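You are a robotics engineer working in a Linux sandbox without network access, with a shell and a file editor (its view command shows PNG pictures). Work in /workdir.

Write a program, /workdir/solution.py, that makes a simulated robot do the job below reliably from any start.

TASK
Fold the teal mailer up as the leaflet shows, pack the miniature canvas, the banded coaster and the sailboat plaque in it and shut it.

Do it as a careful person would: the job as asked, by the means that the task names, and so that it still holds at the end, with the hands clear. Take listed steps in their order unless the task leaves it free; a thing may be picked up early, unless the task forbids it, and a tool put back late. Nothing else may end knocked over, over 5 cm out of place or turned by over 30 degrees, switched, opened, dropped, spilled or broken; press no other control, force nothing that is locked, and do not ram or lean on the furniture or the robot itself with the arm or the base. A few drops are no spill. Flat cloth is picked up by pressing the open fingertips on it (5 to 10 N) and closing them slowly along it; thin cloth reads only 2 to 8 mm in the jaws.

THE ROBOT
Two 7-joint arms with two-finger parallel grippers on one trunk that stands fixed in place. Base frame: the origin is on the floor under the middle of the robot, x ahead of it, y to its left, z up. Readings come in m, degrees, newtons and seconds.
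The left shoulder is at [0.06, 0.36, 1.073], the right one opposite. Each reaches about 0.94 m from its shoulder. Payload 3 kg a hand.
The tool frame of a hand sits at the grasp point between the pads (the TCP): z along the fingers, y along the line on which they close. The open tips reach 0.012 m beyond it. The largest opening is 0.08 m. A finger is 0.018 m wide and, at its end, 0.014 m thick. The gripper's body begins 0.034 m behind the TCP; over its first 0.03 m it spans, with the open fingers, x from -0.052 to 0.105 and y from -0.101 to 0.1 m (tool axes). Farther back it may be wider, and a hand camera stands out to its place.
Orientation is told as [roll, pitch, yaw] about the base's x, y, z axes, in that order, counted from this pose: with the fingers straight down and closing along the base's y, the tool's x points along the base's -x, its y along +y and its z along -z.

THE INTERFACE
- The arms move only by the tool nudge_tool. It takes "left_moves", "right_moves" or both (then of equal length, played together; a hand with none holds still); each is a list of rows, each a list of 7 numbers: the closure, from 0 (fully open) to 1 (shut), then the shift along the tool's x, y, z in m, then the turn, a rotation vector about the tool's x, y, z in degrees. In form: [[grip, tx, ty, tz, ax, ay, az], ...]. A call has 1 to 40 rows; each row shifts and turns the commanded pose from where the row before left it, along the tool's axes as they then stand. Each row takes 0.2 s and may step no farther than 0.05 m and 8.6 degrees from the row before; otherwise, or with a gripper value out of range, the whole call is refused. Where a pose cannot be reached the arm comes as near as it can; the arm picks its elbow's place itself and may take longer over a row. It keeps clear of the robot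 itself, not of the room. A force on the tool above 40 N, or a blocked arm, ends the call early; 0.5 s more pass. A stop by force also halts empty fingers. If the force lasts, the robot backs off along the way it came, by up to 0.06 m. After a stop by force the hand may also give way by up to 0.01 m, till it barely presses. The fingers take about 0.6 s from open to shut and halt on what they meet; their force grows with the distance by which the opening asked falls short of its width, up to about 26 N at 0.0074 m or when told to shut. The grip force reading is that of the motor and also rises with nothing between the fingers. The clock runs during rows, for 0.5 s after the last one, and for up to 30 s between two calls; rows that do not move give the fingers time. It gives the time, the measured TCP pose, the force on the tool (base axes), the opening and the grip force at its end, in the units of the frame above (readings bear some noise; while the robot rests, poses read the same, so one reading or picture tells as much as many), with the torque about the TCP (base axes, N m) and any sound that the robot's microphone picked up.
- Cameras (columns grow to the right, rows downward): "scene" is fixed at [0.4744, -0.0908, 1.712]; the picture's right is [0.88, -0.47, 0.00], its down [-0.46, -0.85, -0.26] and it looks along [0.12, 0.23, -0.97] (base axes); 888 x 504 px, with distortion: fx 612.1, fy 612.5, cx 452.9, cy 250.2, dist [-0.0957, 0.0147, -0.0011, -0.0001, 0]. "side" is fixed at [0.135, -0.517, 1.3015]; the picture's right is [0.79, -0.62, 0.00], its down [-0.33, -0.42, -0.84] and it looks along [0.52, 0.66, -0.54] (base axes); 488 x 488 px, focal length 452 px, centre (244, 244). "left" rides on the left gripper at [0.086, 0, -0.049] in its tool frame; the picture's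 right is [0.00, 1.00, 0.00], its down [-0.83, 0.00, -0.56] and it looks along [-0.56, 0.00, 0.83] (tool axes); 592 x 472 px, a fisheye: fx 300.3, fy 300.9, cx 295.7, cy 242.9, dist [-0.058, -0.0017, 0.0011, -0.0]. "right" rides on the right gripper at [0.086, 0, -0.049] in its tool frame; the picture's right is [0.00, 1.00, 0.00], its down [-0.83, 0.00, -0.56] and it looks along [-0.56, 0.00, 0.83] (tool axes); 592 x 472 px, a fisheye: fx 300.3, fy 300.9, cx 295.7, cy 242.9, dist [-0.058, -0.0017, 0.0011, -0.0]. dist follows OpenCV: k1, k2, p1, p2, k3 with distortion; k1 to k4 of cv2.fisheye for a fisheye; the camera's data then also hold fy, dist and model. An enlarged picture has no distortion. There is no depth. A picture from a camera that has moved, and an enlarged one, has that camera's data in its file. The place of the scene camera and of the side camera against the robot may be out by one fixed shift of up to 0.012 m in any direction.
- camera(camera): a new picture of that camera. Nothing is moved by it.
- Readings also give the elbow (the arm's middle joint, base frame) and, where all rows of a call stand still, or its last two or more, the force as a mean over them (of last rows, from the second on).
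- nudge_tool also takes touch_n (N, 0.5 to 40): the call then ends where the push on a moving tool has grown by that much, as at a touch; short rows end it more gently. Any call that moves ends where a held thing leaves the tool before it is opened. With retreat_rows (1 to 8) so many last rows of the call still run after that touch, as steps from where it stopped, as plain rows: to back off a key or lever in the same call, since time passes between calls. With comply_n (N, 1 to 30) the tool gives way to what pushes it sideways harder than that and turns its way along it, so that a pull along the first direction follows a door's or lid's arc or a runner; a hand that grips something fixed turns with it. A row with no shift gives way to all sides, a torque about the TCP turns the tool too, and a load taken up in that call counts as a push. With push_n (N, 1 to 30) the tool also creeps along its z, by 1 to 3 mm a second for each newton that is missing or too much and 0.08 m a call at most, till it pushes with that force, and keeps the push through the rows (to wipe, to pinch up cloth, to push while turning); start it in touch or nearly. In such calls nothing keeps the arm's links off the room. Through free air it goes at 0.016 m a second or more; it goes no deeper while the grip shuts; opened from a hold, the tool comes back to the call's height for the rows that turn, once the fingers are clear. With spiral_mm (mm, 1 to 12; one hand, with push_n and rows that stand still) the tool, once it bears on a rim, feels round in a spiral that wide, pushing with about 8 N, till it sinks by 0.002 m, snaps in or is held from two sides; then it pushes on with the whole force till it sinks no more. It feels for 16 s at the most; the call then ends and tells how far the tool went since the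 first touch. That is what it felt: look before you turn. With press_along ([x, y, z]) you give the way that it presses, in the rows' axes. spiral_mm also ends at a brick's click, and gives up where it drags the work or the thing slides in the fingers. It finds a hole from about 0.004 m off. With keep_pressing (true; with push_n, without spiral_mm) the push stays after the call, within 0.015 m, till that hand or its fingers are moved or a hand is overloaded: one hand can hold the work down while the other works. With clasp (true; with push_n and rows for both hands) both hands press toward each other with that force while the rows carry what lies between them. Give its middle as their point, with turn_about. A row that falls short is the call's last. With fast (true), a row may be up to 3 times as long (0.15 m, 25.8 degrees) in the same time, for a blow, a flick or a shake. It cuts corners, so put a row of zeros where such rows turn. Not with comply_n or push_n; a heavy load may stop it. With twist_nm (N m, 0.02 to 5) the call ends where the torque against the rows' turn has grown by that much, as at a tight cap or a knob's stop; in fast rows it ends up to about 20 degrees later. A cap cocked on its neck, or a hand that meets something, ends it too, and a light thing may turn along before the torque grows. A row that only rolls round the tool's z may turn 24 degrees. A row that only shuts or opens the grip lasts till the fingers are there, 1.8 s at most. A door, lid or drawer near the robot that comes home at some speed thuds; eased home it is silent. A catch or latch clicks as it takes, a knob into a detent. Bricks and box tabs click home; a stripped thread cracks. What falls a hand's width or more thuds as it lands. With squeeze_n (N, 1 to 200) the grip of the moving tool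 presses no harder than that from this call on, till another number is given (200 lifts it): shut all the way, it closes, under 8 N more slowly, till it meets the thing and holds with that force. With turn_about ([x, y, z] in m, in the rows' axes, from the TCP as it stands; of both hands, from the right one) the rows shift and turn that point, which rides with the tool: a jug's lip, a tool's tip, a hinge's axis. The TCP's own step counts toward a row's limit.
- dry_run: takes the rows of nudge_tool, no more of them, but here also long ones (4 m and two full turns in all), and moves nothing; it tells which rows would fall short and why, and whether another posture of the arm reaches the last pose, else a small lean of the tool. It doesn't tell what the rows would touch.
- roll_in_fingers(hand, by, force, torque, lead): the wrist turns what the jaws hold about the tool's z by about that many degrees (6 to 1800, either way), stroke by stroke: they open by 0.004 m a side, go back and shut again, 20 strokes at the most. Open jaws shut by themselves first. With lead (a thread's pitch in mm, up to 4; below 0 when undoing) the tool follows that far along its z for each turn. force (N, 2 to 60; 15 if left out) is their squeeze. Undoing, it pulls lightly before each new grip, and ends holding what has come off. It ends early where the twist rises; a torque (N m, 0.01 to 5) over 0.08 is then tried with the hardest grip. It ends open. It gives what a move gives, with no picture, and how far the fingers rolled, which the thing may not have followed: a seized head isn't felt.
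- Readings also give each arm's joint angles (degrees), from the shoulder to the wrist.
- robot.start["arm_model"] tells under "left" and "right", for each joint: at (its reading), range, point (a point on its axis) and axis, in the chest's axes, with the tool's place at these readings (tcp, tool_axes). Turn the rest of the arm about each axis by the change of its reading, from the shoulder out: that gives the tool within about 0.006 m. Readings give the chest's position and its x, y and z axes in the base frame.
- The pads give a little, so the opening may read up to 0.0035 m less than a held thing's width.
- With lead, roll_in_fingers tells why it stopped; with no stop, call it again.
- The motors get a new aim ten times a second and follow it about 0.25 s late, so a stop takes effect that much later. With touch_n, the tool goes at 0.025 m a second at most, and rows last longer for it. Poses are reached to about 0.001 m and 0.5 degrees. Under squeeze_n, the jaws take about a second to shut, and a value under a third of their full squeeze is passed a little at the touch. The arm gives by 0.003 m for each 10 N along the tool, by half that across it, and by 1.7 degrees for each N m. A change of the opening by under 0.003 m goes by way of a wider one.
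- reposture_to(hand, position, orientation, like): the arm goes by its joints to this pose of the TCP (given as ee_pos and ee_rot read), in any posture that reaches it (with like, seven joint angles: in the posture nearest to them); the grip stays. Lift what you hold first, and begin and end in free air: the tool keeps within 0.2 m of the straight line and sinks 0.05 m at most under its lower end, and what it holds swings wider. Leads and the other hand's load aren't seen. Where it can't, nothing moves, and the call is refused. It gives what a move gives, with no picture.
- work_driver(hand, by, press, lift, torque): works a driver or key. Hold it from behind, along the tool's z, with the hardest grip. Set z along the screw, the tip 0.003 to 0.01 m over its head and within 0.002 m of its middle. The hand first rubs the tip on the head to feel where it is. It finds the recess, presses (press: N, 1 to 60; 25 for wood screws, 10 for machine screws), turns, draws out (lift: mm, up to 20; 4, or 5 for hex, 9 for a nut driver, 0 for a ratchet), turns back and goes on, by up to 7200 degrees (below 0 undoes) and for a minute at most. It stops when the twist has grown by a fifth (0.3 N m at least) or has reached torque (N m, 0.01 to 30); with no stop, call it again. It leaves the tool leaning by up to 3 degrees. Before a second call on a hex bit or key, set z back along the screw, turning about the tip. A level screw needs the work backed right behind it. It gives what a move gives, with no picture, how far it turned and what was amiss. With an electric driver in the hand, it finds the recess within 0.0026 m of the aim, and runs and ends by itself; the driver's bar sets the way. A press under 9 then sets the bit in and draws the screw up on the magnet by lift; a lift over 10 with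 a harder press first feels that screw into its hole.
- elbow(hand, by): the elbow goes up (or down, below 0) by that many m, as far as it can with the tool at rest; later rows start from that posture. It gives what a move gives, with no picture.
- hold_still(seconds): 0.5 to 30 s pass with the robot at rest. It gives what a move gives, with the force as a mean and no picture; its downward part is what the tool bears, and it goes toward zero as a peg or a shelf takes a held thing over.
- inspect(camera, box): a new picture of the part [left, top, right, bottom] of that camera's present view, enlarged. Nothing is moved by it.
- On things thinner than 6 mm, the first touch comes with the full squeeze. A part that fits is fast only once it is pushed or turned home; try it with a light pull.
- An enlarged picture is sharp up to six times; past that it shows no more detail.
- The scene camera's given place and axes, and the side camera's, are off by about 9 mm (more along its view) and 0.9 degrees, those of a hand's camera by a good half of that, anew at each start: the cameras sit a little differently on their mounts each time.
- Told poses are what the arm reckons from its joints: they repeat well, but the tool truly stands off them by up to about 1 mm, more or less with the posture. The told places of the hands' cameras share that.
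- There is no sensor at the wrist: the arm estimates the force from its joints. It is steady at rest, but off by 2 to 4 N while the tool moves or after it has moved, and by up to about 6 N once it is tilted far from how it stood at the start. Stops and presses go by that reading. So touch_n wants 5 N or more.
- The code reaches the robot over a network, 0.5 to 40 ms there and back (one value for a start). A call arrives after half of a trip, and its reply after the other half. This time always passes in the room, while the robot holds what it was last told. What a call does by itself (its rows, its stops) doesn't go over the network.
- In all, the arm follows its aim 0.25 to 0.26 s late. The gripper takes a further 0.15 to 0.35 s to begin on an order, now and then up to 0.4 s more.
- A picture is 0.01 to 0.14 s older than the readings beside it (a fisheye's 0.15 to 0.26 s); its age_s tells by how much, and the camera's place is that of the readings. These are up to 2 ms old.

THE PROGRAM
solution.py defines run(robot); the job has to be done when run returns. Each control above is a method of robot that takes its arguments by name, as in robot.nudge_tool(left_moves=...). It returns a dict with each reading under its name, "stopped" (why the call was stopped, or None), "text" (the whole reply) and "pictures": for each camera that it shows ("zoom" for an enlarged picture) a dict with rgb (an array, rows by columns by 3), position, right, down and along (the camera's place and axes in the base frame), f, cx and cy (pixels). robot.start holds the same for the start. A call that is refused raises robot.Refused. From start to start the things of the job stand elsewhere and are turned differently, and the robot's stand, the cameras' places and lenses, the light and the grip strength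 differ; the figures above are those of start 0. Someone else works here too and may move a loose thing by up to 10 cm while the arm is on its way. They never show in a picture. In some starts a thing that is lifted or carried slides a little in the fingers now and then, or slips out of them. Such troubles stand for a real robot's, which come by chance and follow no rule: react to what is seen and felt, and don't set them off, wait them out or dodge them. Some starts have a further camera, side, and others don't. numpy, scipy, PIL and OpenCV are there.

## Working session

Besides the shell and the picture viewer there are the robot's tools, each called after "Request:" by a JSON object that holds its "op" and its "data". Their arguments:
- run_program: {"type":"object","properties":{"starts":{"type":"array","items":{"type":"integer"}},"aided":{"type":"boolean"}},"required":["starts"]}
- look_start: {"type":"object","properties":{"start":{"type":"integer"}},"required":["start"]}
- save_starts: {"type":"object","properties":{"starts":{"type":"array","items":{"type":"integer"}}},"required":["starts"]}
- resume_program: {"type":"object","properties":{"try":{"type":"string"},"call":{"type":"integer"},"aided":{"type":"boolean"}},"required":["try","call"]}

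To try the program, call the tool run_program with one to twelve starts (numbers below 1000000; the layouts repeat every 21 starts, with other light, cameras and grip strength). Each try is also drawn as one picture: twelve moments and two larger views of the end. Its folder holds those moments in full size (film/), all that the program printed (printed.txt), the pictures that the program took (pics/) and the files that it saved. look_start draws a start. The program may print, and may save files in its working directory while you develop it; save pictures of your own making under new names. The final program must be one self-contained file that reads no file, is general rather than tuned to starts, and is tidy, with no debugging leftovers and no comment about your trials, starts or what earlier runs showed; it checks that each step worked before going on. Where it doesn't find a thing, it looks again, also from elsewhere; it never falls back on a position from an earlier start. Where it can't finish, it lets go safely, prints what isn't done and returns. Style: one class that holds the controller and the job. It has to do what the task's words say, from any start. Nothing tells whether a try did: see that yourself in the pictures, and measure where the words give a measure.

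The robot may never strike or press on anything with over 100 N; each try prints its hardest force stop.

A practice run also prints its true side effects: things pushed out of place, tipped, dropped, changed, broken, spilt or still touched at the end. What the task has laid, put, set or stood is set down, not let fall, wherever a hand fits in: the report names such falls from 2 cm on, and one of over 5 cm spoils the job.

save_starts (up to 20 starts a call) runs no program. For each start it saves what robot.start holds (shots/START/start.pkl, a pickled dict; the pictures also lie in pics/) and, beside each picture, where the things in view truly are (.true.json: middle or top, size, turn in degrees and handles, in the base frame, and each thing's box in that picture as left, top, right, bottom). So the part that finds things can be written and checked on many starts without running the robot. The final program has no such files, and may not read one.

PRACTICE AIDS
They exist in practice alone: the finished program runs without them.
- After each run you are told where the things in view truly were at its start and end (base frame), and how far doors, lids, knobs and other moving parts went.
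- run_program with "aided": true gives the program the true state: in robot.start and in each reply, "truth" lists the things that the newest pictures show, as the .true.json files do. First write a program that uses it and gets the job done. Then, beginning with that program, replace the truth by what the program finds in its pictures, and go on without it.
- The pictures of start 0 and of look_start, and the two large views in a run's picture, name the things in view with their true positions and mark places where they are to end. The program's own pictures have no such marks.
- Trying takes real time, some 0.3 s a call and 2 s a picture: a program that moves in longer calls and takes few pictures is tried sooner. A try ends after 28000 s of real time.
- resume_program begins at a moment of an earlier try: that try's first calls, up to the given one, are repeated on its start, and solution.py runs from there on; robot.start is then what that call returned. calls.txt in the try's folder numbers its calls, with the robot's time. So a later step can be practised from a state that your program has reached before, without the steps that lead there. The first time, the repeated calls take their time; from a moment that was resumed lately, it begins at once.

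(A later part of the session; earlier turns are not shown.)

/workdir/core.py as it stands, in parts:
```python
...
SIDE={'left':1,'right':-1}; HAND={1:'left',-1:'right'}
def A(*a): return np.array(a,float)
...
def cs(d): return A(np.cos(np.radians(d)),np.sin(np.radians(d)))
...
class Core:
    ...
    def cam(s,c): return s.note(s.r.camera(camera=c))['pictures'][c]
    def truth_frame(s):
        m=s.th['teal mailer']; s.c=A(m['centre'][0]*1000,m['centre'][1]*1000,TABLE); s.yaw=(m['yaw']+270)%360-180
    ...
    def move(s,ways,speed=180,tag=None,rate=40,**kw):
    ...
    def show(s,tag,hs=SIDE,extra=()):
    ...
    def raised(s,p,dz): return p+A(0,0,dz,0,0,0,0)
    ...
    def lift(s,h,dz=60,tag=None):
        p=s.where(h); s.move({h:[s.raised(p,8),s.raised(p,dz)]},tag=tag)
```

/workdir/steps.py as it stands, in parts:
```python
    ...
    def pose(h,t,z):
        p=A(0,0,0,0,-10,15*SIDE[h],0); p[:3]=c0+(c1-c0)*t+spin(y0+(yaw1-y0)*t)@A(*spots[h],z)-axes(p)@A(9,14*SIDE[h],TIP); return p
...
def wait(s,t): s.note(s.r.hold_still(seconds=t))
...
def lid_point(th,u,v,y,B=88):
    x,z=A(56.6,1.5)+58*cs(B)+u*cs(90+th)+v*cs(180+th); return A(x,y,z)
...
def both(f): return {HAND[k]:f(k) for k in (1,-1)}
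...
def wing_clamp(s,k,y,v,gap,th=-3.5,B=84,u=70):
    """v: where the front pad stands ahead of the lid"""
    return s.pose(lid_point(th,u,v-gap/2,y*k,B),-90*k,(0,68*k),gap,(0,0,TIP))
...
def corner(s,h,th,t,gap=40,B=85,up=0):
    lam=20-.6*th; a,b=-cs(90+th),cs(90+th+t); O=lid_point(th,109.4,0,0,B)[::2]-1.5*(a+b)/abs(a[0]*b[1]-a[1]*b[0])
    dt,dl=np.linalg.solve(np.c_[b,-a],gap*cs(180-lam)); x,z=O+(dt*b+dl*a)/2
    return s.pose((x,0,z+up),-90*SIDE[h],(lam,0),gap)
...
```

Request:
{"op": "resume_program", "data": {"try": "084_start11", "call": 353, "aided": true}}

```text
start 11: the program ran to its end; ended at 428 s after 39 calls; force stops 0; side effects: none; picture: runs/087_start11/film.png
truly, at the start (base frame, m): teal mailer middle [0.391, 0.138, 0.741], turned -91.0 degrees; miniature canvas middle [0.67, -0.128, 0.748], turned -156.0 degrees; teal mailer inside top [0.395, 0.138, 0.743], turned -91.0 degrees; banded coaster middle [0.64, -0.042, 0.748], turned 84.0 degrees; sailboat plaque middle [0.455, -0.146, 0.749], turned 91.0 degrees; teal mailer left back ear middle [0.478, 0.251, 0.741], turned to 0.0 degrees (shut 90.0, open 0.0); teal mailer left lid wing middle [0.564, 0.238, 0.741], turned to 0.0 degrees (shut 90.0, open 0.0); teal mailer left wall top middle [0.394, 0.293, 0.741], turned to 0.0 degrees (shut 90.0, open 0.0); teal mailer left outer wall middle [0.394, 0.261, 0.741], turned to -0.0 degrees (shut 90.0, open 0.0); teal mailer left inner wall middle [0.395, 0.325, 0.741], turned to 0.0 degrees (shut 90.0, open 0.0); teal mailer back wall middle [0.476, 0.136, 0.741], turned to -0.0 degrees (shut 90.0, open 0.0); teal mailer lid middle [0.56, 0.134, 0.741], turned to -0.0 degrees (shut 90.0, open 0.0); holed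 disc middle [0.535, 0.459, 0.75], turned -90.0 degrees; teal mailer tuck flap middle [0.64, 0.132, 0.741], turned to -0.0 degrees (shut 90.0, open 0.0); top knob middle [0.37, 0.464, 0.76], turned -90.0 degrees; teal mailer left front ear middle [0.309, 0.255, 0.741], turned to -0.0 degrees (shut 90.0, open 0.0)
truly, at the end (base frame, m): teal mailer middle [0.464, 0.111, 0.741], turned -89.0 degrees; sailboat plaque middle [0.439, 0.081, 0.752], turned 88.0 degrees; teal mailer left lid wing middle [0.46, 0.191, 0.813], turned to 93.9 degrees (shut 90.0, open 0.0); teal mailer left wall top middle [0.463, 0.201, 0.8], turned to 85.0 degrees (shut 90.0, open 0.0); top knob middle [0.37, 0.464, 0.76], turned -90.0 degrees; teal mailer left outer wall middle [0.463, 0.204, 0.771], turned to 89.5 degrees (shut 90.0, open 0.0); holed disc middle [0.535, 0.459, 0.75], turned -90.0 degrees; spacer tube middle [0.37, 0.538, 0.787], turned -90.0 degrees; teal mailer tuck flap middle [0.416, 0.11, 0.839], turned to 94.4 degrees (shut 90.0, open 0.0); teal mailer lid middle [0.474, 0.111, 0.83], turned to 54.5 degrees (shut 90.0, open 0.0); teal mailer right wall top middle [0.466, 0.021, 0.8], turned to 81.3 degrees (shut 90.0, open 0.0); teal mailer right lid wing middle [0.463, 0.03, 0.813], turned to 92.1 degrees (shut 90.0, open 0.0); teal mailer right outer wall middle [0.466, 0.017, 0.771], turned to 89.6 degrees (shut 90.0, open 0.0); teal mailer front wall middle [0.408, 0.11, 0.77], turned to 89.2 degrees (shut 90.0, open 0.0); teal mailer right inner wall middle [0.466, 0.024, 0.772], turned to 97.9 degrees (shut 90.0, open 0.0); cast iron foot middle [0.515, 0.612, 0.819], turned -90.0 degrees
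truly, parts that move: teal mailer left back ear turns from 90 (shut) to 0 (open) degrees: 0 at the start, 0 to 89.5 on the way, 89.5 at the end; teal mailer left lid wing turns from 90 (shut) to 0 (open) degrees: 0 at the start, 0 to 94.1 on the way, 93.9 at the end; teal mailer left wall top turns from 90 (shut) to 0 (open) degrees: 0 at the start, 0 to 85.1 on the way, 85 at the end; teal mailer left outer wall turns from 90 (shut) to 0 (open) degrees: -0 at the start, -0 to 89.5 on the way, 89.5 at the end; teal mailer left inner wall turns from 90 (shut) to 0 (open) degrees: 0 at the start, 0 to 94.3 on the way, 94.3 at the end; teal mailer back wall turns from 90 (shut) to 0 (open) degrees: -0 at the start, -0 to 91.3 on the way, 91.3 at the end; teal mailer lid turns from 90 (shut) to 0 (open) degrees: -0 at the start, -0 to 91.2 on the way, 54.5 at the end; teal mailer tuck flap turns from 90 (shut) to 0 (open) degrees: -0 at the start, -0 to 126.7 on the way, 94.4 at the end
[398] above |L [ 55 1 161] F[-2 -1 0] op39.8 | B=84 Lt=85 Li=94 Rt=82 Ri=98 eLB=89 eRB=90 lid=2 wL=94 wR=92 tuck=95 M[0, 0, 1] 0/0
[399] lid |L [ 45 0 157] F[-1 -1 2] op39.8 | Ro=90 lid=5 tuck=101 M[0, 0, 1] 0/0
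[400] lid |L [ 32 0 149] F[1 0 1] op40.0 | F=89 lid=11 tuck=108 M[-3, 0, 1] 0/0
[401] lid |L [ 22 0 143] F[-1 0 1] op40.0 | B=87 tuck=114 M[-5, 0, 1] 0/0
[402] lid |L [ 5 -1 129] F[ 0 -1 4] op40.3 | B=91 lid=20 tuck=122 M[-5, -1, 1] 0/0
[403] lid |L [-10 0 111] F[ 1 -1 3] op40.3 | lid=37 tuck=124 M[-3, 0, 1] 0/0
[404] lid |L [-18 0 93] F[ 0 -2 3] op40.6 | eLF=90 lid=53 M[-2, 0, 1] 0/0
[405] lid |L [-20 0 85] F[ 1 -2 3] op40.6 | lid=59 tuck=127 M[-2, 0, 1] 0/0
[406] lid |L [-24 1 76] F[ 0 -1 4] op40.6 | lid=67 tuck=125 M[-2, 0, 1] 0/0
[407] down |L [-39 0 78] F[1 0 4] op59.6 | Lo=90 tuck=104 M[-8, -1, 1] 0/0
[408] down |L [-42 0 75] F[-2 0 4] op59.4 | lid=77 tuck=100 M[-9, -1, 1] 0/0
[409] down |L [-43 0 72] F[ 1 -2 5] op59.4 | lid=82 tuck=96 M[-8, -1, 1] 0/0
[411] down |L [-43 0 62] F[-5 2 16] op58.8 | lid=91 tuck=94 M[-8, -1, 1] 0/0
 [0.0691, -0.312, 1.396]
left joints allow a turn about the tool's z of: [140.0, -220.0]
chest position: [-0.0003, 0.0001, 1.073]
chest axes: [[1.0, 0.0, 0.0003], [0.0, 1.0, 0.0], [-0.0003, 0.0, 1.0]]
[414] held |L [-43 0 62] F[-5 1 16] op58.8 | M[-8, -1, 1] 0/0
[415] off |L [-42 0 128] F[ 0 0 -1] op59.4 | lid=54 M[-9, -1, 1] 0/0
[426] later |L [-42 0 128] F[-1 0 0] op59.4 | M[-9, -1, 1] 0/0
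```

```bash
cd /workdir
cat >> steps.py <<'E'
def finish(s,h=L):
    k=SIDE[h]; o=HAND[-k]; s.joints=False; th=-3.5; B=84
    W=lambda *w:both(lambda k:[wing_clamp(s,k,*a,u=66) for a in w]); Wk=lambda k,*w:{HAND[k]:[wing_clamp(s,k,*a,u=66) for a in w]}
    s.move(W((150,9,48)),tag='at')
    s.move(W((130,10,48),(118,25,48),(102,36,48),(86,39,48),(72,36,42),(60,31,36),(50,27,31)),50,tag='in')
    s.move(both(lambda k:[wing_clamp(s,k,50,4.5,6,u=66)*A(1,1,1,1,1,1,0)]*8),50); s.cam(L); s.cam(R); s.show('clamp')
    free=((52,30,40),(56,60,70),(56,60,70),(130,60,70))
    s.move(Wk(k,*free),60); s.cam(h); s.show('off')
    def T(t,r,edge,lam=15): return s.pose(lid_point(th,109.4+r*cs(t)[0]+1.5*cs(t)[1],r*cs(t)[1]-1.5*cs(t)[0],0,B),-90*k,(lam,0),40,(0,-k*(20+edge),TIP))
    s.move({h:[s.pose((40,190*k,210),-90*k,(0,45*k),40),s.pose((85,110*k,255),-90*k,(10,15*k),40),s.raised(T(-15,46,14),35),T(-12,44,14)]},tag='behind')
    for a in ((10,44,14),(35,45,14),(55,45,14),(75,46,14),(90,35,0),(100,38,0)): s.move({h:T(*a)},60); s.cam(h); s.show('tuck')
    s.move({h:corner(s,h,th,106,B=B)},30); s.cam(h); s.show('V')
    s.move(Wk(-k,*free),60); s.move({o:s.pose((0,-260*k,180),90*k,(0,-45*k),70)}); s.cam(h); s.cam(o); s.show('off')
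    for th,t in ((8,106),(15,106),(30,106),(45,106),(58,108),(64,108),(71,106)):
        s.move({h:corner(s,h,th,t,B=88)},50); s.cam(h); s.cam(o); s.show('lid',[h])
    P=lambda th,lean:s.pose(lid_point(th,74,-1.5,0,88),-90*k,(lean,0),60,(0,30*k,TIP))
    for th,lean in ((73,-8),(80,3),(85,8)): s.move({h:P(th,lean)},30); s.cam(h); s.show('down',[h])
    r=s.move({h:P(95,8)},10,touch_n=15); s.cam(h); s.show('down',[h]); print('click' in r['text']); wait(s,5); s.cam(h); s.show('held',[h])
    s.lift(h,70); s.cam(h); s.cam('scene'); s.show('off',[h]); wait(s,20); s.cam(h); s.cam('scene'); s.show('later',[h])
E
cat > solution.py <<'E'
import sys; sys.path.insert(0,'/workdir')
from steps import *
@guarded
def run(s):
    s.cam('left'); s.cam('scene'); s.truth_frame()
    finish(s)
    s.move({L:s.pose((-30,250,200),-60,(0,10),60)}); s.cam('scene'); s.cam(L)
E
```

```text
(no output)
```

Request:
{"op": "resume_program", "data": {"try": "080_start11", "call": 307, "aided": true}}

```text
start 11: the program ran to its end; ended at 393 s after 55 calls; force stops 6, the hardest at 54 N; side effects: mailer lid is still touched; mailer flap is still touched; picture: runs/088_start11/film.png
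truly, at the start (base frame, m): teal mailer middle [0.391, 0.138, 0.741], turned -91.0 degrees; miniature canvas middle [0.67, -0.128, 0.748], turned -156.0 degrees; teal mailer inside top [0.395, 0.138, 0.743], turned -91.0 degrees; banded coaster middle [0.64, -0.042, 0.748], turned 84.0 degrees; sailboat plaque middle [0.455, -0.146, 0.749], turned 91.0 degrees; teal mailer left back ear middle [0.478, 0.251, 0.741], turned to 0.0 degrees (shut 90.0, open 0.0); teal mailer left lid wing middle [0.564, 0.238, 0.741], turned to 0.0 degrees (shut 90.0, open 0.0); teal mailer left wall top middle [0.394, 0.293, 0.741], turned to 0.0 degrees (shut 90.0, open 0.0); teal mailer left outer wall middle [0.394, 0.261, 0.741], turned to -0.0 degrees (shut 90.0, open 0.0); teal mailer left inner wall middle [0.395, 0.325, 0.741], turned to 0.0 degrees (shut 90.0, open 0.0); teal mailer back wall middle [0.476, 0.136, 0.741], turned to -0.0 degrees (shut 90.0, open 0.0); teal mailer lid middle [0.56, 0.134, 0.741], turned to -0.0 degrees (shut 90.0, open 0.0); holed disc middle [0.535, 0.459, 0.75], turned -90.0 degrees; teal mailer tuck flap middle [0.64, 0.132, 0.741], turned to -0.0 degrees (shut 90.0, open 0.0); top knob middle [0.37, 0.464, 0.76], turned -90.0 degrees; teal mailer left front ear middle [0.309, 0.255, 0.741], turned to -0.0 degrees (shut 90.0, open 0.0)
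truly, at the end (base frame, m): teal mailer middle [0.446, 0.118, 0.741], turned -91.0 degrees; miniature canvas middle [0.443, 0.151, 0.751], turned 179.0 degrees; teal mailer inside top [0.45, 0.118, 0.743], turned -91.0 degrees; banded coaster middle [0.469, 0.076, 0.751], turned 83.0 degrees; sailboat plaque middle [0.415, 0.08, 0.752], turned 90.0 degrees; teal mailer tuck flap middle [0.427, 0.118, 0.889], turned to 80.0 degrees (shut 90.0, open 0.0); teal mailer lid middle [0.476, 0.118, 0.848], turned to 26.2 degrees (shut 90.0, open 0.0); teal mailer right lid wing middle [0.463, 0.019, 0.843], turned to 35.7 degrees (shut 90.0, open 0.0); teal mailer right wall top middle [0.445, 0.028, 0.799], turned to 94.9 degrees (shut 90.0, open 0.0); teal mailer front wall middle [0.389, 0.119, 0.77], turned to 89.4 degrees (shut 90.0, open 0.0); teal mailer left lid wing middle [0.459, 0.205, 0.84], turned to 75.3 degrees (shut 90.0, open 0.0); teal mailer back wall middle [0.502, 0.117, 0.771], turned to 91.2 degrees (shut 90.0, open 0.0); teal mailer right outer wall middle [0.445, 0.025, 0.771], turned to 89.6 degrees (shut 90.0, open 0.0); teal mailer left inner wall middle [0.447, 0.205, 0.77], turned to 85.3 degrees (shut 90.0, open 0.0); teal mailer left outer wall middle [0.448, 0.212, 0.771], turned to 89.6 degrees (shut 90.0, open 0.0); top knob middle [0.37, 0.464, 0.76], turned -90.0 degrees
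truly, parts that move: teal mailer left back ear turns from 90 (shut) to 0 (open) degrees: 0 at the start, 0 to 89.5 on the way, 89.5 at the end; teal mailer left lid wing turns from 90 (shut) to 0 (open) degrees: 0 at the start, 0 to 172 on the way, 75.3 at the end; teal mailer left wall top turns from 90 (shut) to 0 (open) degrees: 0 at the start, 0 to 95 on the way, 95 at the end; teal mailer left outer wall turns from 90 (shut) to 0 (open) degrees: -0 at the start, -0 to 89.6 on the way, 89.6 at the end; teal mailer left inner wall turns from 90 (shut) to 0 (open) degrees: 0 at the start, 0 to 94.1 on the way, 85.3 at the end; teal mailer back wall turns from 90 (shut) to 0 (open) degrees: -0 at the start, -0 to 91.3 on the way, 91.2 at the end; teal mailer lid turns from 90 (shut) to 0 (open) degrees: -0 at the start, -0 to 28.3 on the way, 26.2 at the end; teal mailer tuck flap turns from 90 (shut) to 0 (open) degrees: -0 at the start, -0 to 136.8 on the way, 80 at the end
5 -62 123] F[-4 4 -3] op9.0 | tuck=93 M[9, 17, 2] 5/1
[375] V |L [ 51 0 154] F[0 1 6] op40.3 |R [ 66 -63 123] F[-3 2 -3] op9.0 | tuck=102 M[9, 16, 3] 5/1
[379] off |L [ 50 0 153] F[-1 1 5] op40.6 |R [ 0 -259 180] F[-2 3 -1] op70.0 | wR=44 tuck=100 M[10, 18, 1] 6/0
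[380] lid |L [ 29 0 149] F[1 0 4] op40.3 | B=88 lid=17 tuck=97 M[10, 18, 1] 6/0
[382] lid |L [ 19 0 145] F[ 1 -1 5] op39.8 | Rt=83 lid=21 tuck=99 M[6, 20, 1] 5/0
[383] lid |L [ 1 -1 133] F[ 3 1 10] op40.6 | Lt=88 Li=91 Rt=93 lid=28 wR=42 tuck=107 M[-1, 19, 1] 3/0
[384] lid |L [-15 0 113] F[ 3 -3 9] op45.9 | B=91 Lt=94 Li=86 Rt=95 lid=21 wR=40 tuck=130 M[-26, 20, 1] 0/0
[386] None |L [-21 0 109] F[-1 -1 3] op40.3 err[ 2.8 -0.3 14.3 0.2 1.6 0. ] | lid=26 tuck=137 M[-29, 19, 2] 1/0 stopped in row 3 (left hand): the held thing left the tool; the commanded pose is now the measured one
[386] lid |L [-21 0 109] F[-1 -1 3] op40.3 | Ri=85 eRF=90 M[-29, 19, 2] 1/0
[387] None |L [-21 -1 109] F[-3 0 6] op40.9 err[ 5. -0.7 22.3 0.4 2. 0.4] | wR=37 tuck=134 M[-29, 18, 2] 0/0 stopped in row 3 (left hand): the force on the tool passed its limit at 43 N (the readings are from after the stop); the commanded pose is now the mea
[387] lid |L [-21 -1 109] F[-3 0 6] op40.9 | M[-29, 18, 2] 0/0
[388] None |L [-23 -1 109] F[-4 0 8] op40.9 err[ 6.7 -0.8 32.3 0.5 2.9 0.5] | lid=25 M[-32, 18, 2] 1/0 stopped in row 3 (left hand): the force on the tool passed its limit at 53 N (the readings are from after the stop); the commanded pose is now the mea
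[388] lid |L [-23 -1 109] F[-4 0 8] op40.9 | M[-32, 18, 2] 1/0
[390] None |L [-32 -1 108] F[-1 -2 3] op59.9 err[ 8.3 -1.5 29.3 0.2 -7. 0.6] | lid=26 wR=36 tuck=84 M[-30, 18, 1] 0/0 stopped in row 5 (left hand): the force on the tool passed its limit at 41 N (the readings are from after the stop); the commanded pose is now the mea
[390] down |L [-32 -1 108] F[-1 -2 3] op59.9 | M[-30, 18, 1] 0/0
[392] None |L [-36 -2 111] F[-2 -1 2] op62.2 err[ 5.1 -2. 35.2 0.4 -13. 0.8] | lid=24 tuck=79 M[-34, 18, 2] 0/0 stopped in row 4 (left hand): the force on the tool passed its limit at 54 N (the readings are from after the stop); the commanded pose is now the mea
[392] down |L [-36 -2 111] F[-2 -1 2] op62.2 | M[-34, 18, 2] 0/0
[393] None |L [-37 -2 110] F[-1 -1 6] op60.2 err[ 4.1 -1.6 38.5 0.1 -14. 0.6] | lid=26 wL=75 M[-36, 18, 2] 0/0 stopped in row 4 (left hand): the force on the tool passed its limit at 40 N (the readings are from after the stop); the commanded pose is now the mea
STOPPED
```

```bash
cd /workdir; head -12 runs/088_start11/printed.txt | cut -c1-190
```

```text
[358] at |L [ 82 150 125] F[-4 0 -1] op47.6 |R [ 82 -150 126] F[-3 3 -2] op47.6 | Lo=90 Lt=85 Li=94 Ro=90 Rt=82 Ri=98 eLB=89 eRB=89 lid=2 wL=23 wR=23 M[0, 0, 1] 0/0
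[362] in |L [ 58 62 126] F[-6 27 4] op31.4 err[ 2.7 12.4 0.5 0.7 -1.6 0.8] |R [ 61 -63 124] F[ -1 -25 -2] op44.8 err[ 4.8 -13.5 -1.5 -2. -1.9 0.4] | B=84 wL=146 wR=73 M[-1, 13, 7] 6/5
[363] None |L [ 69 62 127] F[-3 0 0] op7.3 err[ 3.8 11.7 1.9 1.8 -3. 0.5] |R [ 67 -65 123] F[-3 -1 -3] op31.1 err[ 1.4 -15.2 -2.1 -2.8 -2.1 0.5] | lid=6 wL=172 wR=47 M[15, 15, 2] 4/0 stopped
[363] clamp |L [ 69 62 127] F[-3 0 0] op7.3 |R [ 67 -65 123] F[-3 -1 -3] op31.1 | M[14, 15, 2] 4/0
[366] off |L [ 41 131 126] F[-4 -3 -1] op70.0 |R [ 66 -62 124] F[-3 2 0] op9.5 | lid=11 wL=77 wR=28 M[8, 17, 3] 5/1
[369] behind |L [115 0 201] F[0 0 1] op40.0 | F=89 M[9, 16, 3] 5/1
[370] tuck |L [100 0 204] F[-1 -1 -1] op40.0 |R [ 66 -63 124] F[-2 2 -1] op9.5 | M[9, 16, 3] 5/1
[370] tuck |L [ 81 0 200] F[ 3 -1 1] op39.8 |R [ 65 -62 124] F[-4 3 -1] op9.2 | lid=13 tuck=11 M[9, 17, 3] 5/1
[371] tuck |L [ 67 -1 191] F[ 1 -1 6] op40.0 |R [ 65 -62 123] F[-4 2 -3] op9.2 | tuck=33 M[9, 17, 3] 5/1
[372] tuck |L [ 58 -1 176] F[ 0 -3 7] op40.3 |R [ 66 -62 124] F[-2 4 -3] op9.0 | tuck=61 M[9, 17, 3] 5/1
[373] tuck |L [ 55 0 167] F[-1 -2 8] op40.0 |R [ 65 -62 123] F[-3 4 -3] op9.0 | tuck=79 M[9, 17, 3] 5/1
[374] tuck |L [ 51 1 161] F[ 2 -1 6] op39.8 |R [ 65 -62 123] F[-4 4 -3] op9.0 | tuck=93 M[9, 17, 2] 5/1
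```

```bash
cd /workdir; python3 - <<'E'
t=open('steps.py').read()
t=t.replace("""    s.move(W((150,9,48)),tag='at')
    s.move(W((130,10,48),(118,25,48),(102,36,48),(86,39,48),(72,36,42),(60,31,36),(50,27,31)),50,tag='in')
    s.move(both(lambda k:[wing_clamp(s,k,50,4.5""","""    s.move(W((150,13,0),(150,13,0)),tag='at')
    s.move(W((131,13,0),(118,26,0),(102,35,0),(88,38,0)),50); s.cam(L); s.cam(R); s.show('in')
    s.move(W((88,35,44),(88,35,44)),50); s.cam(L); s.cam(R); s.show('opened')
    s.move(W((72,34,41),(60,31,36),(50,27,31)),50); s.cam(L); s.cam(R); s.show('in')
    s.move(both(lambda k:[wing_clamp(s,k,50,4.5""")
open('steps.py','w').write(t)
E
```

```text
(no output)
```

Request:
{"op": "resume_program", "data": {"try": "080_start11", "call": 307, "aided": true}}

```text
start 11: the program ran to its end; ended at 425 s after 76 calls; force stops 2, the hardest at 48 N; side effects: none; picture: runs/089_start11/film.png
truly, at the start (base frame, m): teal mailer middle [0.391, 0.138, 0.741], turned -91.0 degrees; miniature canvas middle [0.67, -0.128, 0.748], turned -156.0 degrees; teal mailer inside top [0.395, 0.138, 0.743], turned -91.0 degrees; banded coaster middle [0.64, -0.042, 0.748], turned 84.0 degrees; sailboat plaque middle [0.455, -0.146, 0.749], turned 91.0 degrees; teal mailer left back ear middle [0.478, 0.251, 0.741], turned to 0.0 degrees (shut 90.0, open 0.0); teal mailer left lid wing middle [0.564, 0.238, 0.741], turned to 0.0 degrees (shut 90.0, open 0.0); teal mailer left wall top middle [0.394, 0.293, 0.741], turned to 0.0 degrees (shut 90.0, open 0.0); teal mailer left outer wall middle [0.394, 0.261, 0.741], turned to -0.0 degrees (shut 90.0, open 0.0); teal mailer left inner wall middle [0.395, 0.325, 0.741], turned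 to 0.0 degrees (shut 90.0, open 0.0); teal mailer back wall middle [0.476, 0.136, 0.741], turned to -0.0 degrees (shut 90.0, open 0.0); teal mailer lid middle [0.56, 0.134, 0.741], turned to -0.0 degrees (shut 90.0, open 0.0); holed disc middle [0.535, 0.459, 0.75], turned -90.0 degrees; teal mailer tuck flap middle [0.64, 0.132, 0.741], turned to -0.0 degrees (shut 90.0, open 0.0); top knob middle [0.37, 0.464, 0.76], turned -90.0 degrees; teal mailer left front ear middle [0.309, 0.255, 0.741], turned to -0.0 degrees (shut 90.0, open 0.0)
truly, at the end (base frame, m): teal mailer middle [0.461, 0.117, 0.742], turned -91.0 degrees; miniature canvas middle [0.462, 0.154, 0.752], turned 179.0 degrees; teal mailer inside top [0.465, 0.117, 0.743], turned -91.0 degrees; banded coaster middle [0.482, 0.078, 0.751], turned 80.0 degrees; sailboat plaque middle [0.433, 0.083, 0.752], turned 90.0 degrees; teal mailer left wall top middle [0.463, 0.208, 0.799], turned to 93.7 degrees (shut 90.0, open 0.0); teal mailer right lid wing middle [0.462, 0.015, 0.817], turned to -19.5 degrees (shut 90.0, open 0.0); teal mailer left lid wing middle [0.46, 0.2, 0.789], turned to 88.6 degrees (shut 90.0, open 0.0); teal mailer left outer wall middle [0.463, 0.211, 0.771], turned to 89.5 degrees (shut 90.0, open 0.0); teal mailer left inner wall middle [0.463, 0.204, 0.771], turned to 85.6 degrees (shut 90.0, open 0.0); teal mailer right wall top middle [0.46, 0.027, 0.799], turned to 95.0 degrees (shut 90.0, open 0.0); teal mailer left back ear middle [0.494, 0.207, 0.769], turned to 89.5 degrees (shut 90.0, open 0.0); top knob middle [0.37, 0.464, 0.76], turned -90.0 degrees; holed disc middle [0.535, 0.459, 0.75], turned -90.0 degrees; teal mailer right outer wall middle [0.46, 0.024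, 0.771], turned to 89.5 degrees (shut 90.0, open 0.0); spacer tube middle [0.37, 0.538, 0.787], turned -90.0 degrees
truly, parts that move: teal mailer left back ear turns from 90 (shut) to 0 (open) degrees: 0 at the start, 0 to 89.5 on the way, 89.5 at the end; teal mailer left lid wing turns from 90 (shut) to 0 (open) degrees: 0 at the start, 0 to 158.6 on the way, 88.6 at the end; teal mailer left wall top turns from 90 (shut) to 0 (open) degrees: 0 at the start, 0 to 95.4 on the way, 93.7 at the end; teal mailer left outer wall turns from 90 (shut) to 0 (open) degrees: -0 at the start, -0 to 89.6 on the way, 89.5 at the end; teal mailer left inner wall turns from 90 (shut) to 0 (open) degrees: 0 at the start, 0 to 94.1 on the way, 85.6 at the end; teal mailer back wall turns from 90 (shut) to 0 (open) degrees: -0 at the start, -0 to 90.9 on the way, 90.9 at the end; teal mailer lid turns from 90 (shut) to 0 (open) degrees: -0 at the start, -0 to 89.1 on the way, 78.6 at the end; teal mailer tuck flap turns from 90 (shut) to 0 (open) degrees: -0 at the start, -0 to 138.5 on the way, 98.7 at the end
6 1 202] F[0 0 1] op39.8 | F=89 lid=10 M[7, 14, 3] 6/1
[371] tuck |L [ 99 -1 203] F[-1 0 1] op39.8 |R [ 67 -64 126] F[-3 2 0] op8.1 | M[7, 14, 3] 6/1
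[372] tuck |L [ 81 0 201] F[ 5 -2 3] op39.5 |R [ 67 -63 126] F[-5 2 0] op7.8 | lid=13 tuck=11 M[8, 15, 3] 6/1
[373] tuck |L [ 67 -1 191] F[ 2 -3 7] op39.8 |R [ 67 -64 126] F[-4 4 -2] op7.8 | tuck=33 M[8, 15, 3] 6/1
[374] tuck |L [ 59 0 175] F[-1 -5 7] op40.3 |R [ 68 -64 126] F[-3 6 -3] op7.6 | tuck=62 M[8, 15, 3] 6/1
[375] tuck |L [ 55 1 168] F[ 3 -5 6] op39.8 |R [ 67 -64 126] F[-5 5 -3] op7.6 | tuck=77 M[8, 15, 3] 6/1
[376] tuck |L [ 51 0 160] F[3 0 7] op39.8 |R [ 67 -64 125] F[-4 4 -3] op7.6 | tuck=93 M[8, 15, 2] 6/1
[376] V |L [ 50 0 153] F[1 3 7] op40.0 |R [ 68 -64 125] F[-3 4 -3] op7.6 | tuck=102 M[9, 15, 2] 6/0
[381] off |L [ 49 1 153] F[-1 0 4] op40.3 |R [ 0 -259 180] F[-1 3 -2] op69.7 | wR=44 tuck=98 M[10, 16, 1] 7/0
[382] lid |L [ 30 0 149] F[ 0 -2 4] op40.3 | B=88 lid=17 M[10, 17, 1] 7/0
[383] lid |L [ 19 0 145] F[ 1 -1 4] op40.3 | Rt=84 lid=22 wR=43 M[7, 18, 1] 6/0
[384] lid |L [ 1 -1 132] F[ 3 -2 9] op40.9 | Rt=96 lid=32 wL=82 wR=41 tuck=101 M[3, 18, 2] 5/0
[386] None |L [-16 0 115] F[ 0 -1 2] op40.6 | Lt=88 Li=92 wR=36 tuck=130 M[-23, 17, 2] 3/0 stopped in row 3 (left hand): the held thing left the tool; the commanded pose is now the measured one
[386] lid |L [-16 0 115] F[ 0 -1 2] op40.6 | Ri=84 M[-23, 17, 2] 3/0
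[387] lid |L [-19 -1 104] F[ 8 2 29] op42.0 | Lt=95 lid=34 wR=28 tuck=134 M[-23, 17, 1] 3/0
[388] None |L [-23 -1 103] F[ 0 -1 7] op39.5 err[ 3.7 -1.1 15.9 0.5 1.7 0. ] | B=90 lid=36 wL=86 wR=22 tuck=137 M[-26, 17, 1] 2/0 stopped in row 2 (left hand): the force on the tool passed its limit at 41 N (the readings are from after the stop); the commanded pose is now the mea
[388] lid |L [-23 -1 103] F[ 0 -1 7] op39.5 | M[-26, 17, 1] 2/0
[389] lid |L [-29 0 77] F[-1 -3 6] op40.9 | Li=86 lid=61 wL=88 wR=-3 tuck=138 M[-21, 18, 1] 1/0
[391] down |L [-41 0 77] F[ 2 -2 4] op60.8 | Lt=94 lid=64 wR=-6 tuck=109 M[-22, 18, 1] 0/0
[392] down |L [-44 0 77] F[-2 1 8] op60.5 | eLF=90 lid=72 wR=-13 tuck=102 M[-22, 18, 2] 0/0
[392] down |L [-45 0 74] F[-5 -2 14] op61.3 | lid=78 wR=-18 tuck=99 M[-21, 18, 2] 0/0
[394] down |L [-45 0 66] F[-1 1 9] op59.6 | lid=89 wR=-26 tuck=90 M[-20, 18, 1] 0/0
False
[400] held |L [-45 1 67] F[-2 -1 5] op59.6 | M[-20, 18, 1] 0/0
[402] off |L [-43 1 135] F[-2 1 1] op59.9 | lid=79 wR=-20 tuck=99 M[-21, 18, 2] 0/0
[422] later |L [-43 1 135] F[-2 1 2] op59.9 | M[-21, 18, 2] 0/0
```

```bash
cd /workdir; head -40 runs/089_start11/printed.txt | cut -c1-220; cat solution.py
```

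```text
[358] at |L [ 53 150 126] F[-3 -1 0] op0.0 |R [ 53 -150 127] F[-2 3 -2] op0.0 | Lo=90 Lt=85 Li=94 Ro=90 Rt=82 Ri=98 eLB=89 eRF=90 eRB=89 wL=23 wR=23 M[0, 0, 1] 0/0
[360] in |L [ 28 88 127] F[-2 0 1] op0.0 |R [ 29 -89 127] F[-2 1 -3] op0.0 | lid=2 wL=85 wR=90 M[6, -2, 2] 0/0
[361] opened |L [ 54 88 126] F[-3 0 -1] op43.7 |R [ 54 -88 126] F[-3 1 -2] op44.2 | wR=44 M[8, -3, 2] 0/0
[363] in |L [ 59 63 127] F[-3 26 5] op30.8 |R [ 60 -64 125] F[ -4 -25 1] op31.4 | B=84 lid=4 wL=148 M[0, 19, 5] 2/3
[364] None |L [ 64 63 127] F[-6 1 0] op31.1 err[-1.3 13.1 1.3 1.7 -2.8 1.5] |R [ 68 -65 126] F[-1 -3 -1] op9.2 err[ 2.5 -15.5 0.9 -1.9 -1.8 -0.5] | lid=8 wL=158 wR=24 M[9, 17, 2] 3/0 stopped in row 3 (left hand): the for
[364] clamp |L [ 64 63 127] F[-6 1 0] op31.1 |R [ 68 -65 126] F[-1 -3 -1] op9.2 | M[9, 17, 2] 2/0
[367] off |L [ 42 130 126] F[-2 0 0] op70.0 |R [ 67 -63 126] F[-3 1 1] op8.7 | wL=80 M[6, 16, 2] 5/1
[370] behind |L [116 1 202] F[0 0 1] op39.8 | F=89 lid=10 M[7, 14, 3] 6/1
[371] tuck |L [ 99 -1 203] F[-1 0 1] op39.8 |R [ 67 -64 126] F[-3 2 0] op8.1 | M[7, 14, 3] 6/1
[372] tuck |L [ 81 0 201] F[ 5 -2 3] op39.5 |R [ 67 -63 126] F[-5 2 0] op7.8 | lid=13 tuck=11 M[8, 15, 3] 6/1
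[373] tuck |L [ 67 -1 191] F[ 2 -3 7] op39.8 |R [ 67 -64 126] F[-4 4 -2] op7.8 | tuck=33 M[8, 15, 3] 6/1
[374] tuck |L [ 59 0 175] F[-1 -5 7] op40.3 |R [ 68 -64 126] F[-3 6 -3] op7.6 | tuck=62 M[8, 15, 3] 6/1
[375] tuck |L [ 55 1 168] F[ 3 -5 6] op39.8 |R [ 67 -64 126] F[-5 5 -3] op7.6 | tuck=77 M[8, 15, 3] 6/1
[376] tuck |L [ 51 0 160] F[3 0 7] op39.8 |R [ 67 -64 125] F[-4 4 -3] op7.6 | tuck=93 M[8, 15, 2] 6/1
[376] V |L [ 50 0 153] F[1 3 7] op40.0 |R [ 68 -64 125] F[-3 4 -3] op7.6 | tuck=102 M[9, 15, 2] 6/0
[381] off |L [ 49 1 153] F[-1 0 4] op40.3 |R [ 0 -259 180] F[-1 3 -2] op69.7 | wR=44 tuck=98 M[10, 16, 1] 7/0
[382] lid |L [ 30 0 149] F[ 0 -2 4] op40.3 | B=88 lid=17 M[10, 17, 1] 7/0
[383] lid |L [ 19 0 145] F[ 1 -1 4] op40.3 | Rt=84 lid=22 wR=43 M[7, 18, 1] 6/0
[384] lid |L [ 1 -1 132] F[ 3 -2 9] op40.9 | Rt=96 lid=32 wL=82 wR=41 tuck=101 M[3, 18, 2] 5/0
[386] None |L [-16 0 115] F[ 0 -1 2] op40.6 | Lt=88 Li=92 wR=36 tuck=130 M[-23, 17, 2] 3/0 stopped in row 3 (left hand): the held thing left the tool; the commanded pose is now the measured one
[386] lid |L [-16 0 115] F[ 0 -1 2] op40.6 | Ri=84 M[-23, 17, 2] 3/0
[387] lid |L [-19 -1 104] F[ 8 2 29] op42.0 | Lt=95 lid=34 wR=28 tuck=134 M[-23, 17, 1] 3/0
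[388] None |L [-23 -1 103] F[ 0 -1 7] op39.5 err[ 3.7 -1.1 15.9 0.5 1.7 0. ] | B=90 lid=36 wL=86 wR=22 tuck=137 M[-26, 17, 1] 2/0 stopped in row 2 (left hand): the force on the tool passed its limit at 41 N (the readings
[388] lid |L [-23 -1 103] F[ 0 -1 7] op39.5 | M[-26, 17, 1] 2/0
[389] lid |L [-29 0 77] F[-1 -3 6] op40.9 | Li=86 lid=61 wL=88 wR=-3 tuck=138 M[-21, 18, 1] 1/0
[391] down |L [-41 0 77] F[ 2 -2 4] op60.8 | Lt=94 lid=64 wR=-6 tuck=109 M[-22, 18, 1] 0/0
[392] down |L [-44 0 77] F[-2 1 8] op60.5 | eLF=90 lid=72 wR=-13 tuck=102 M[-22, 18, 2] 0/0
[392] down |L [-45 0 74] F[-5 -2 14] op61.3 | lid=78 wR=-18 tuck=99 M[-21, 18, 2] 0/0
[394] down |L [-45 0 66] F[-1 1 9] op59.6 | lid=89 wR=-26 tuck=90 M[-20, 18, 1] 0/0
False
[400] held |L [-45 1 67] F[-2 -1 5] op59.6 | M[-20, 18, 1] 0/0
[402] off |L [-43 1 135] F[-2 1 1] op59.9 | lid=79 wR=-20 tuck=99 M[-21, 18, 2] 0/0
[422] later |L [-43 1 135] F[-2 1 2] op59.9 | M[-21, 18, 2] 0/0
import sys; sys.path.insert(0,'/workdir')
from steps import *
@guarded
def run(s):
    s.cam('left'); s.cam('scene'); s.truth_frame()
    finish(s)
    s.move({L:s.pose((-30,250,200),-60,(0,10),60)}); s.cam('scene'); s.cam(L)
```

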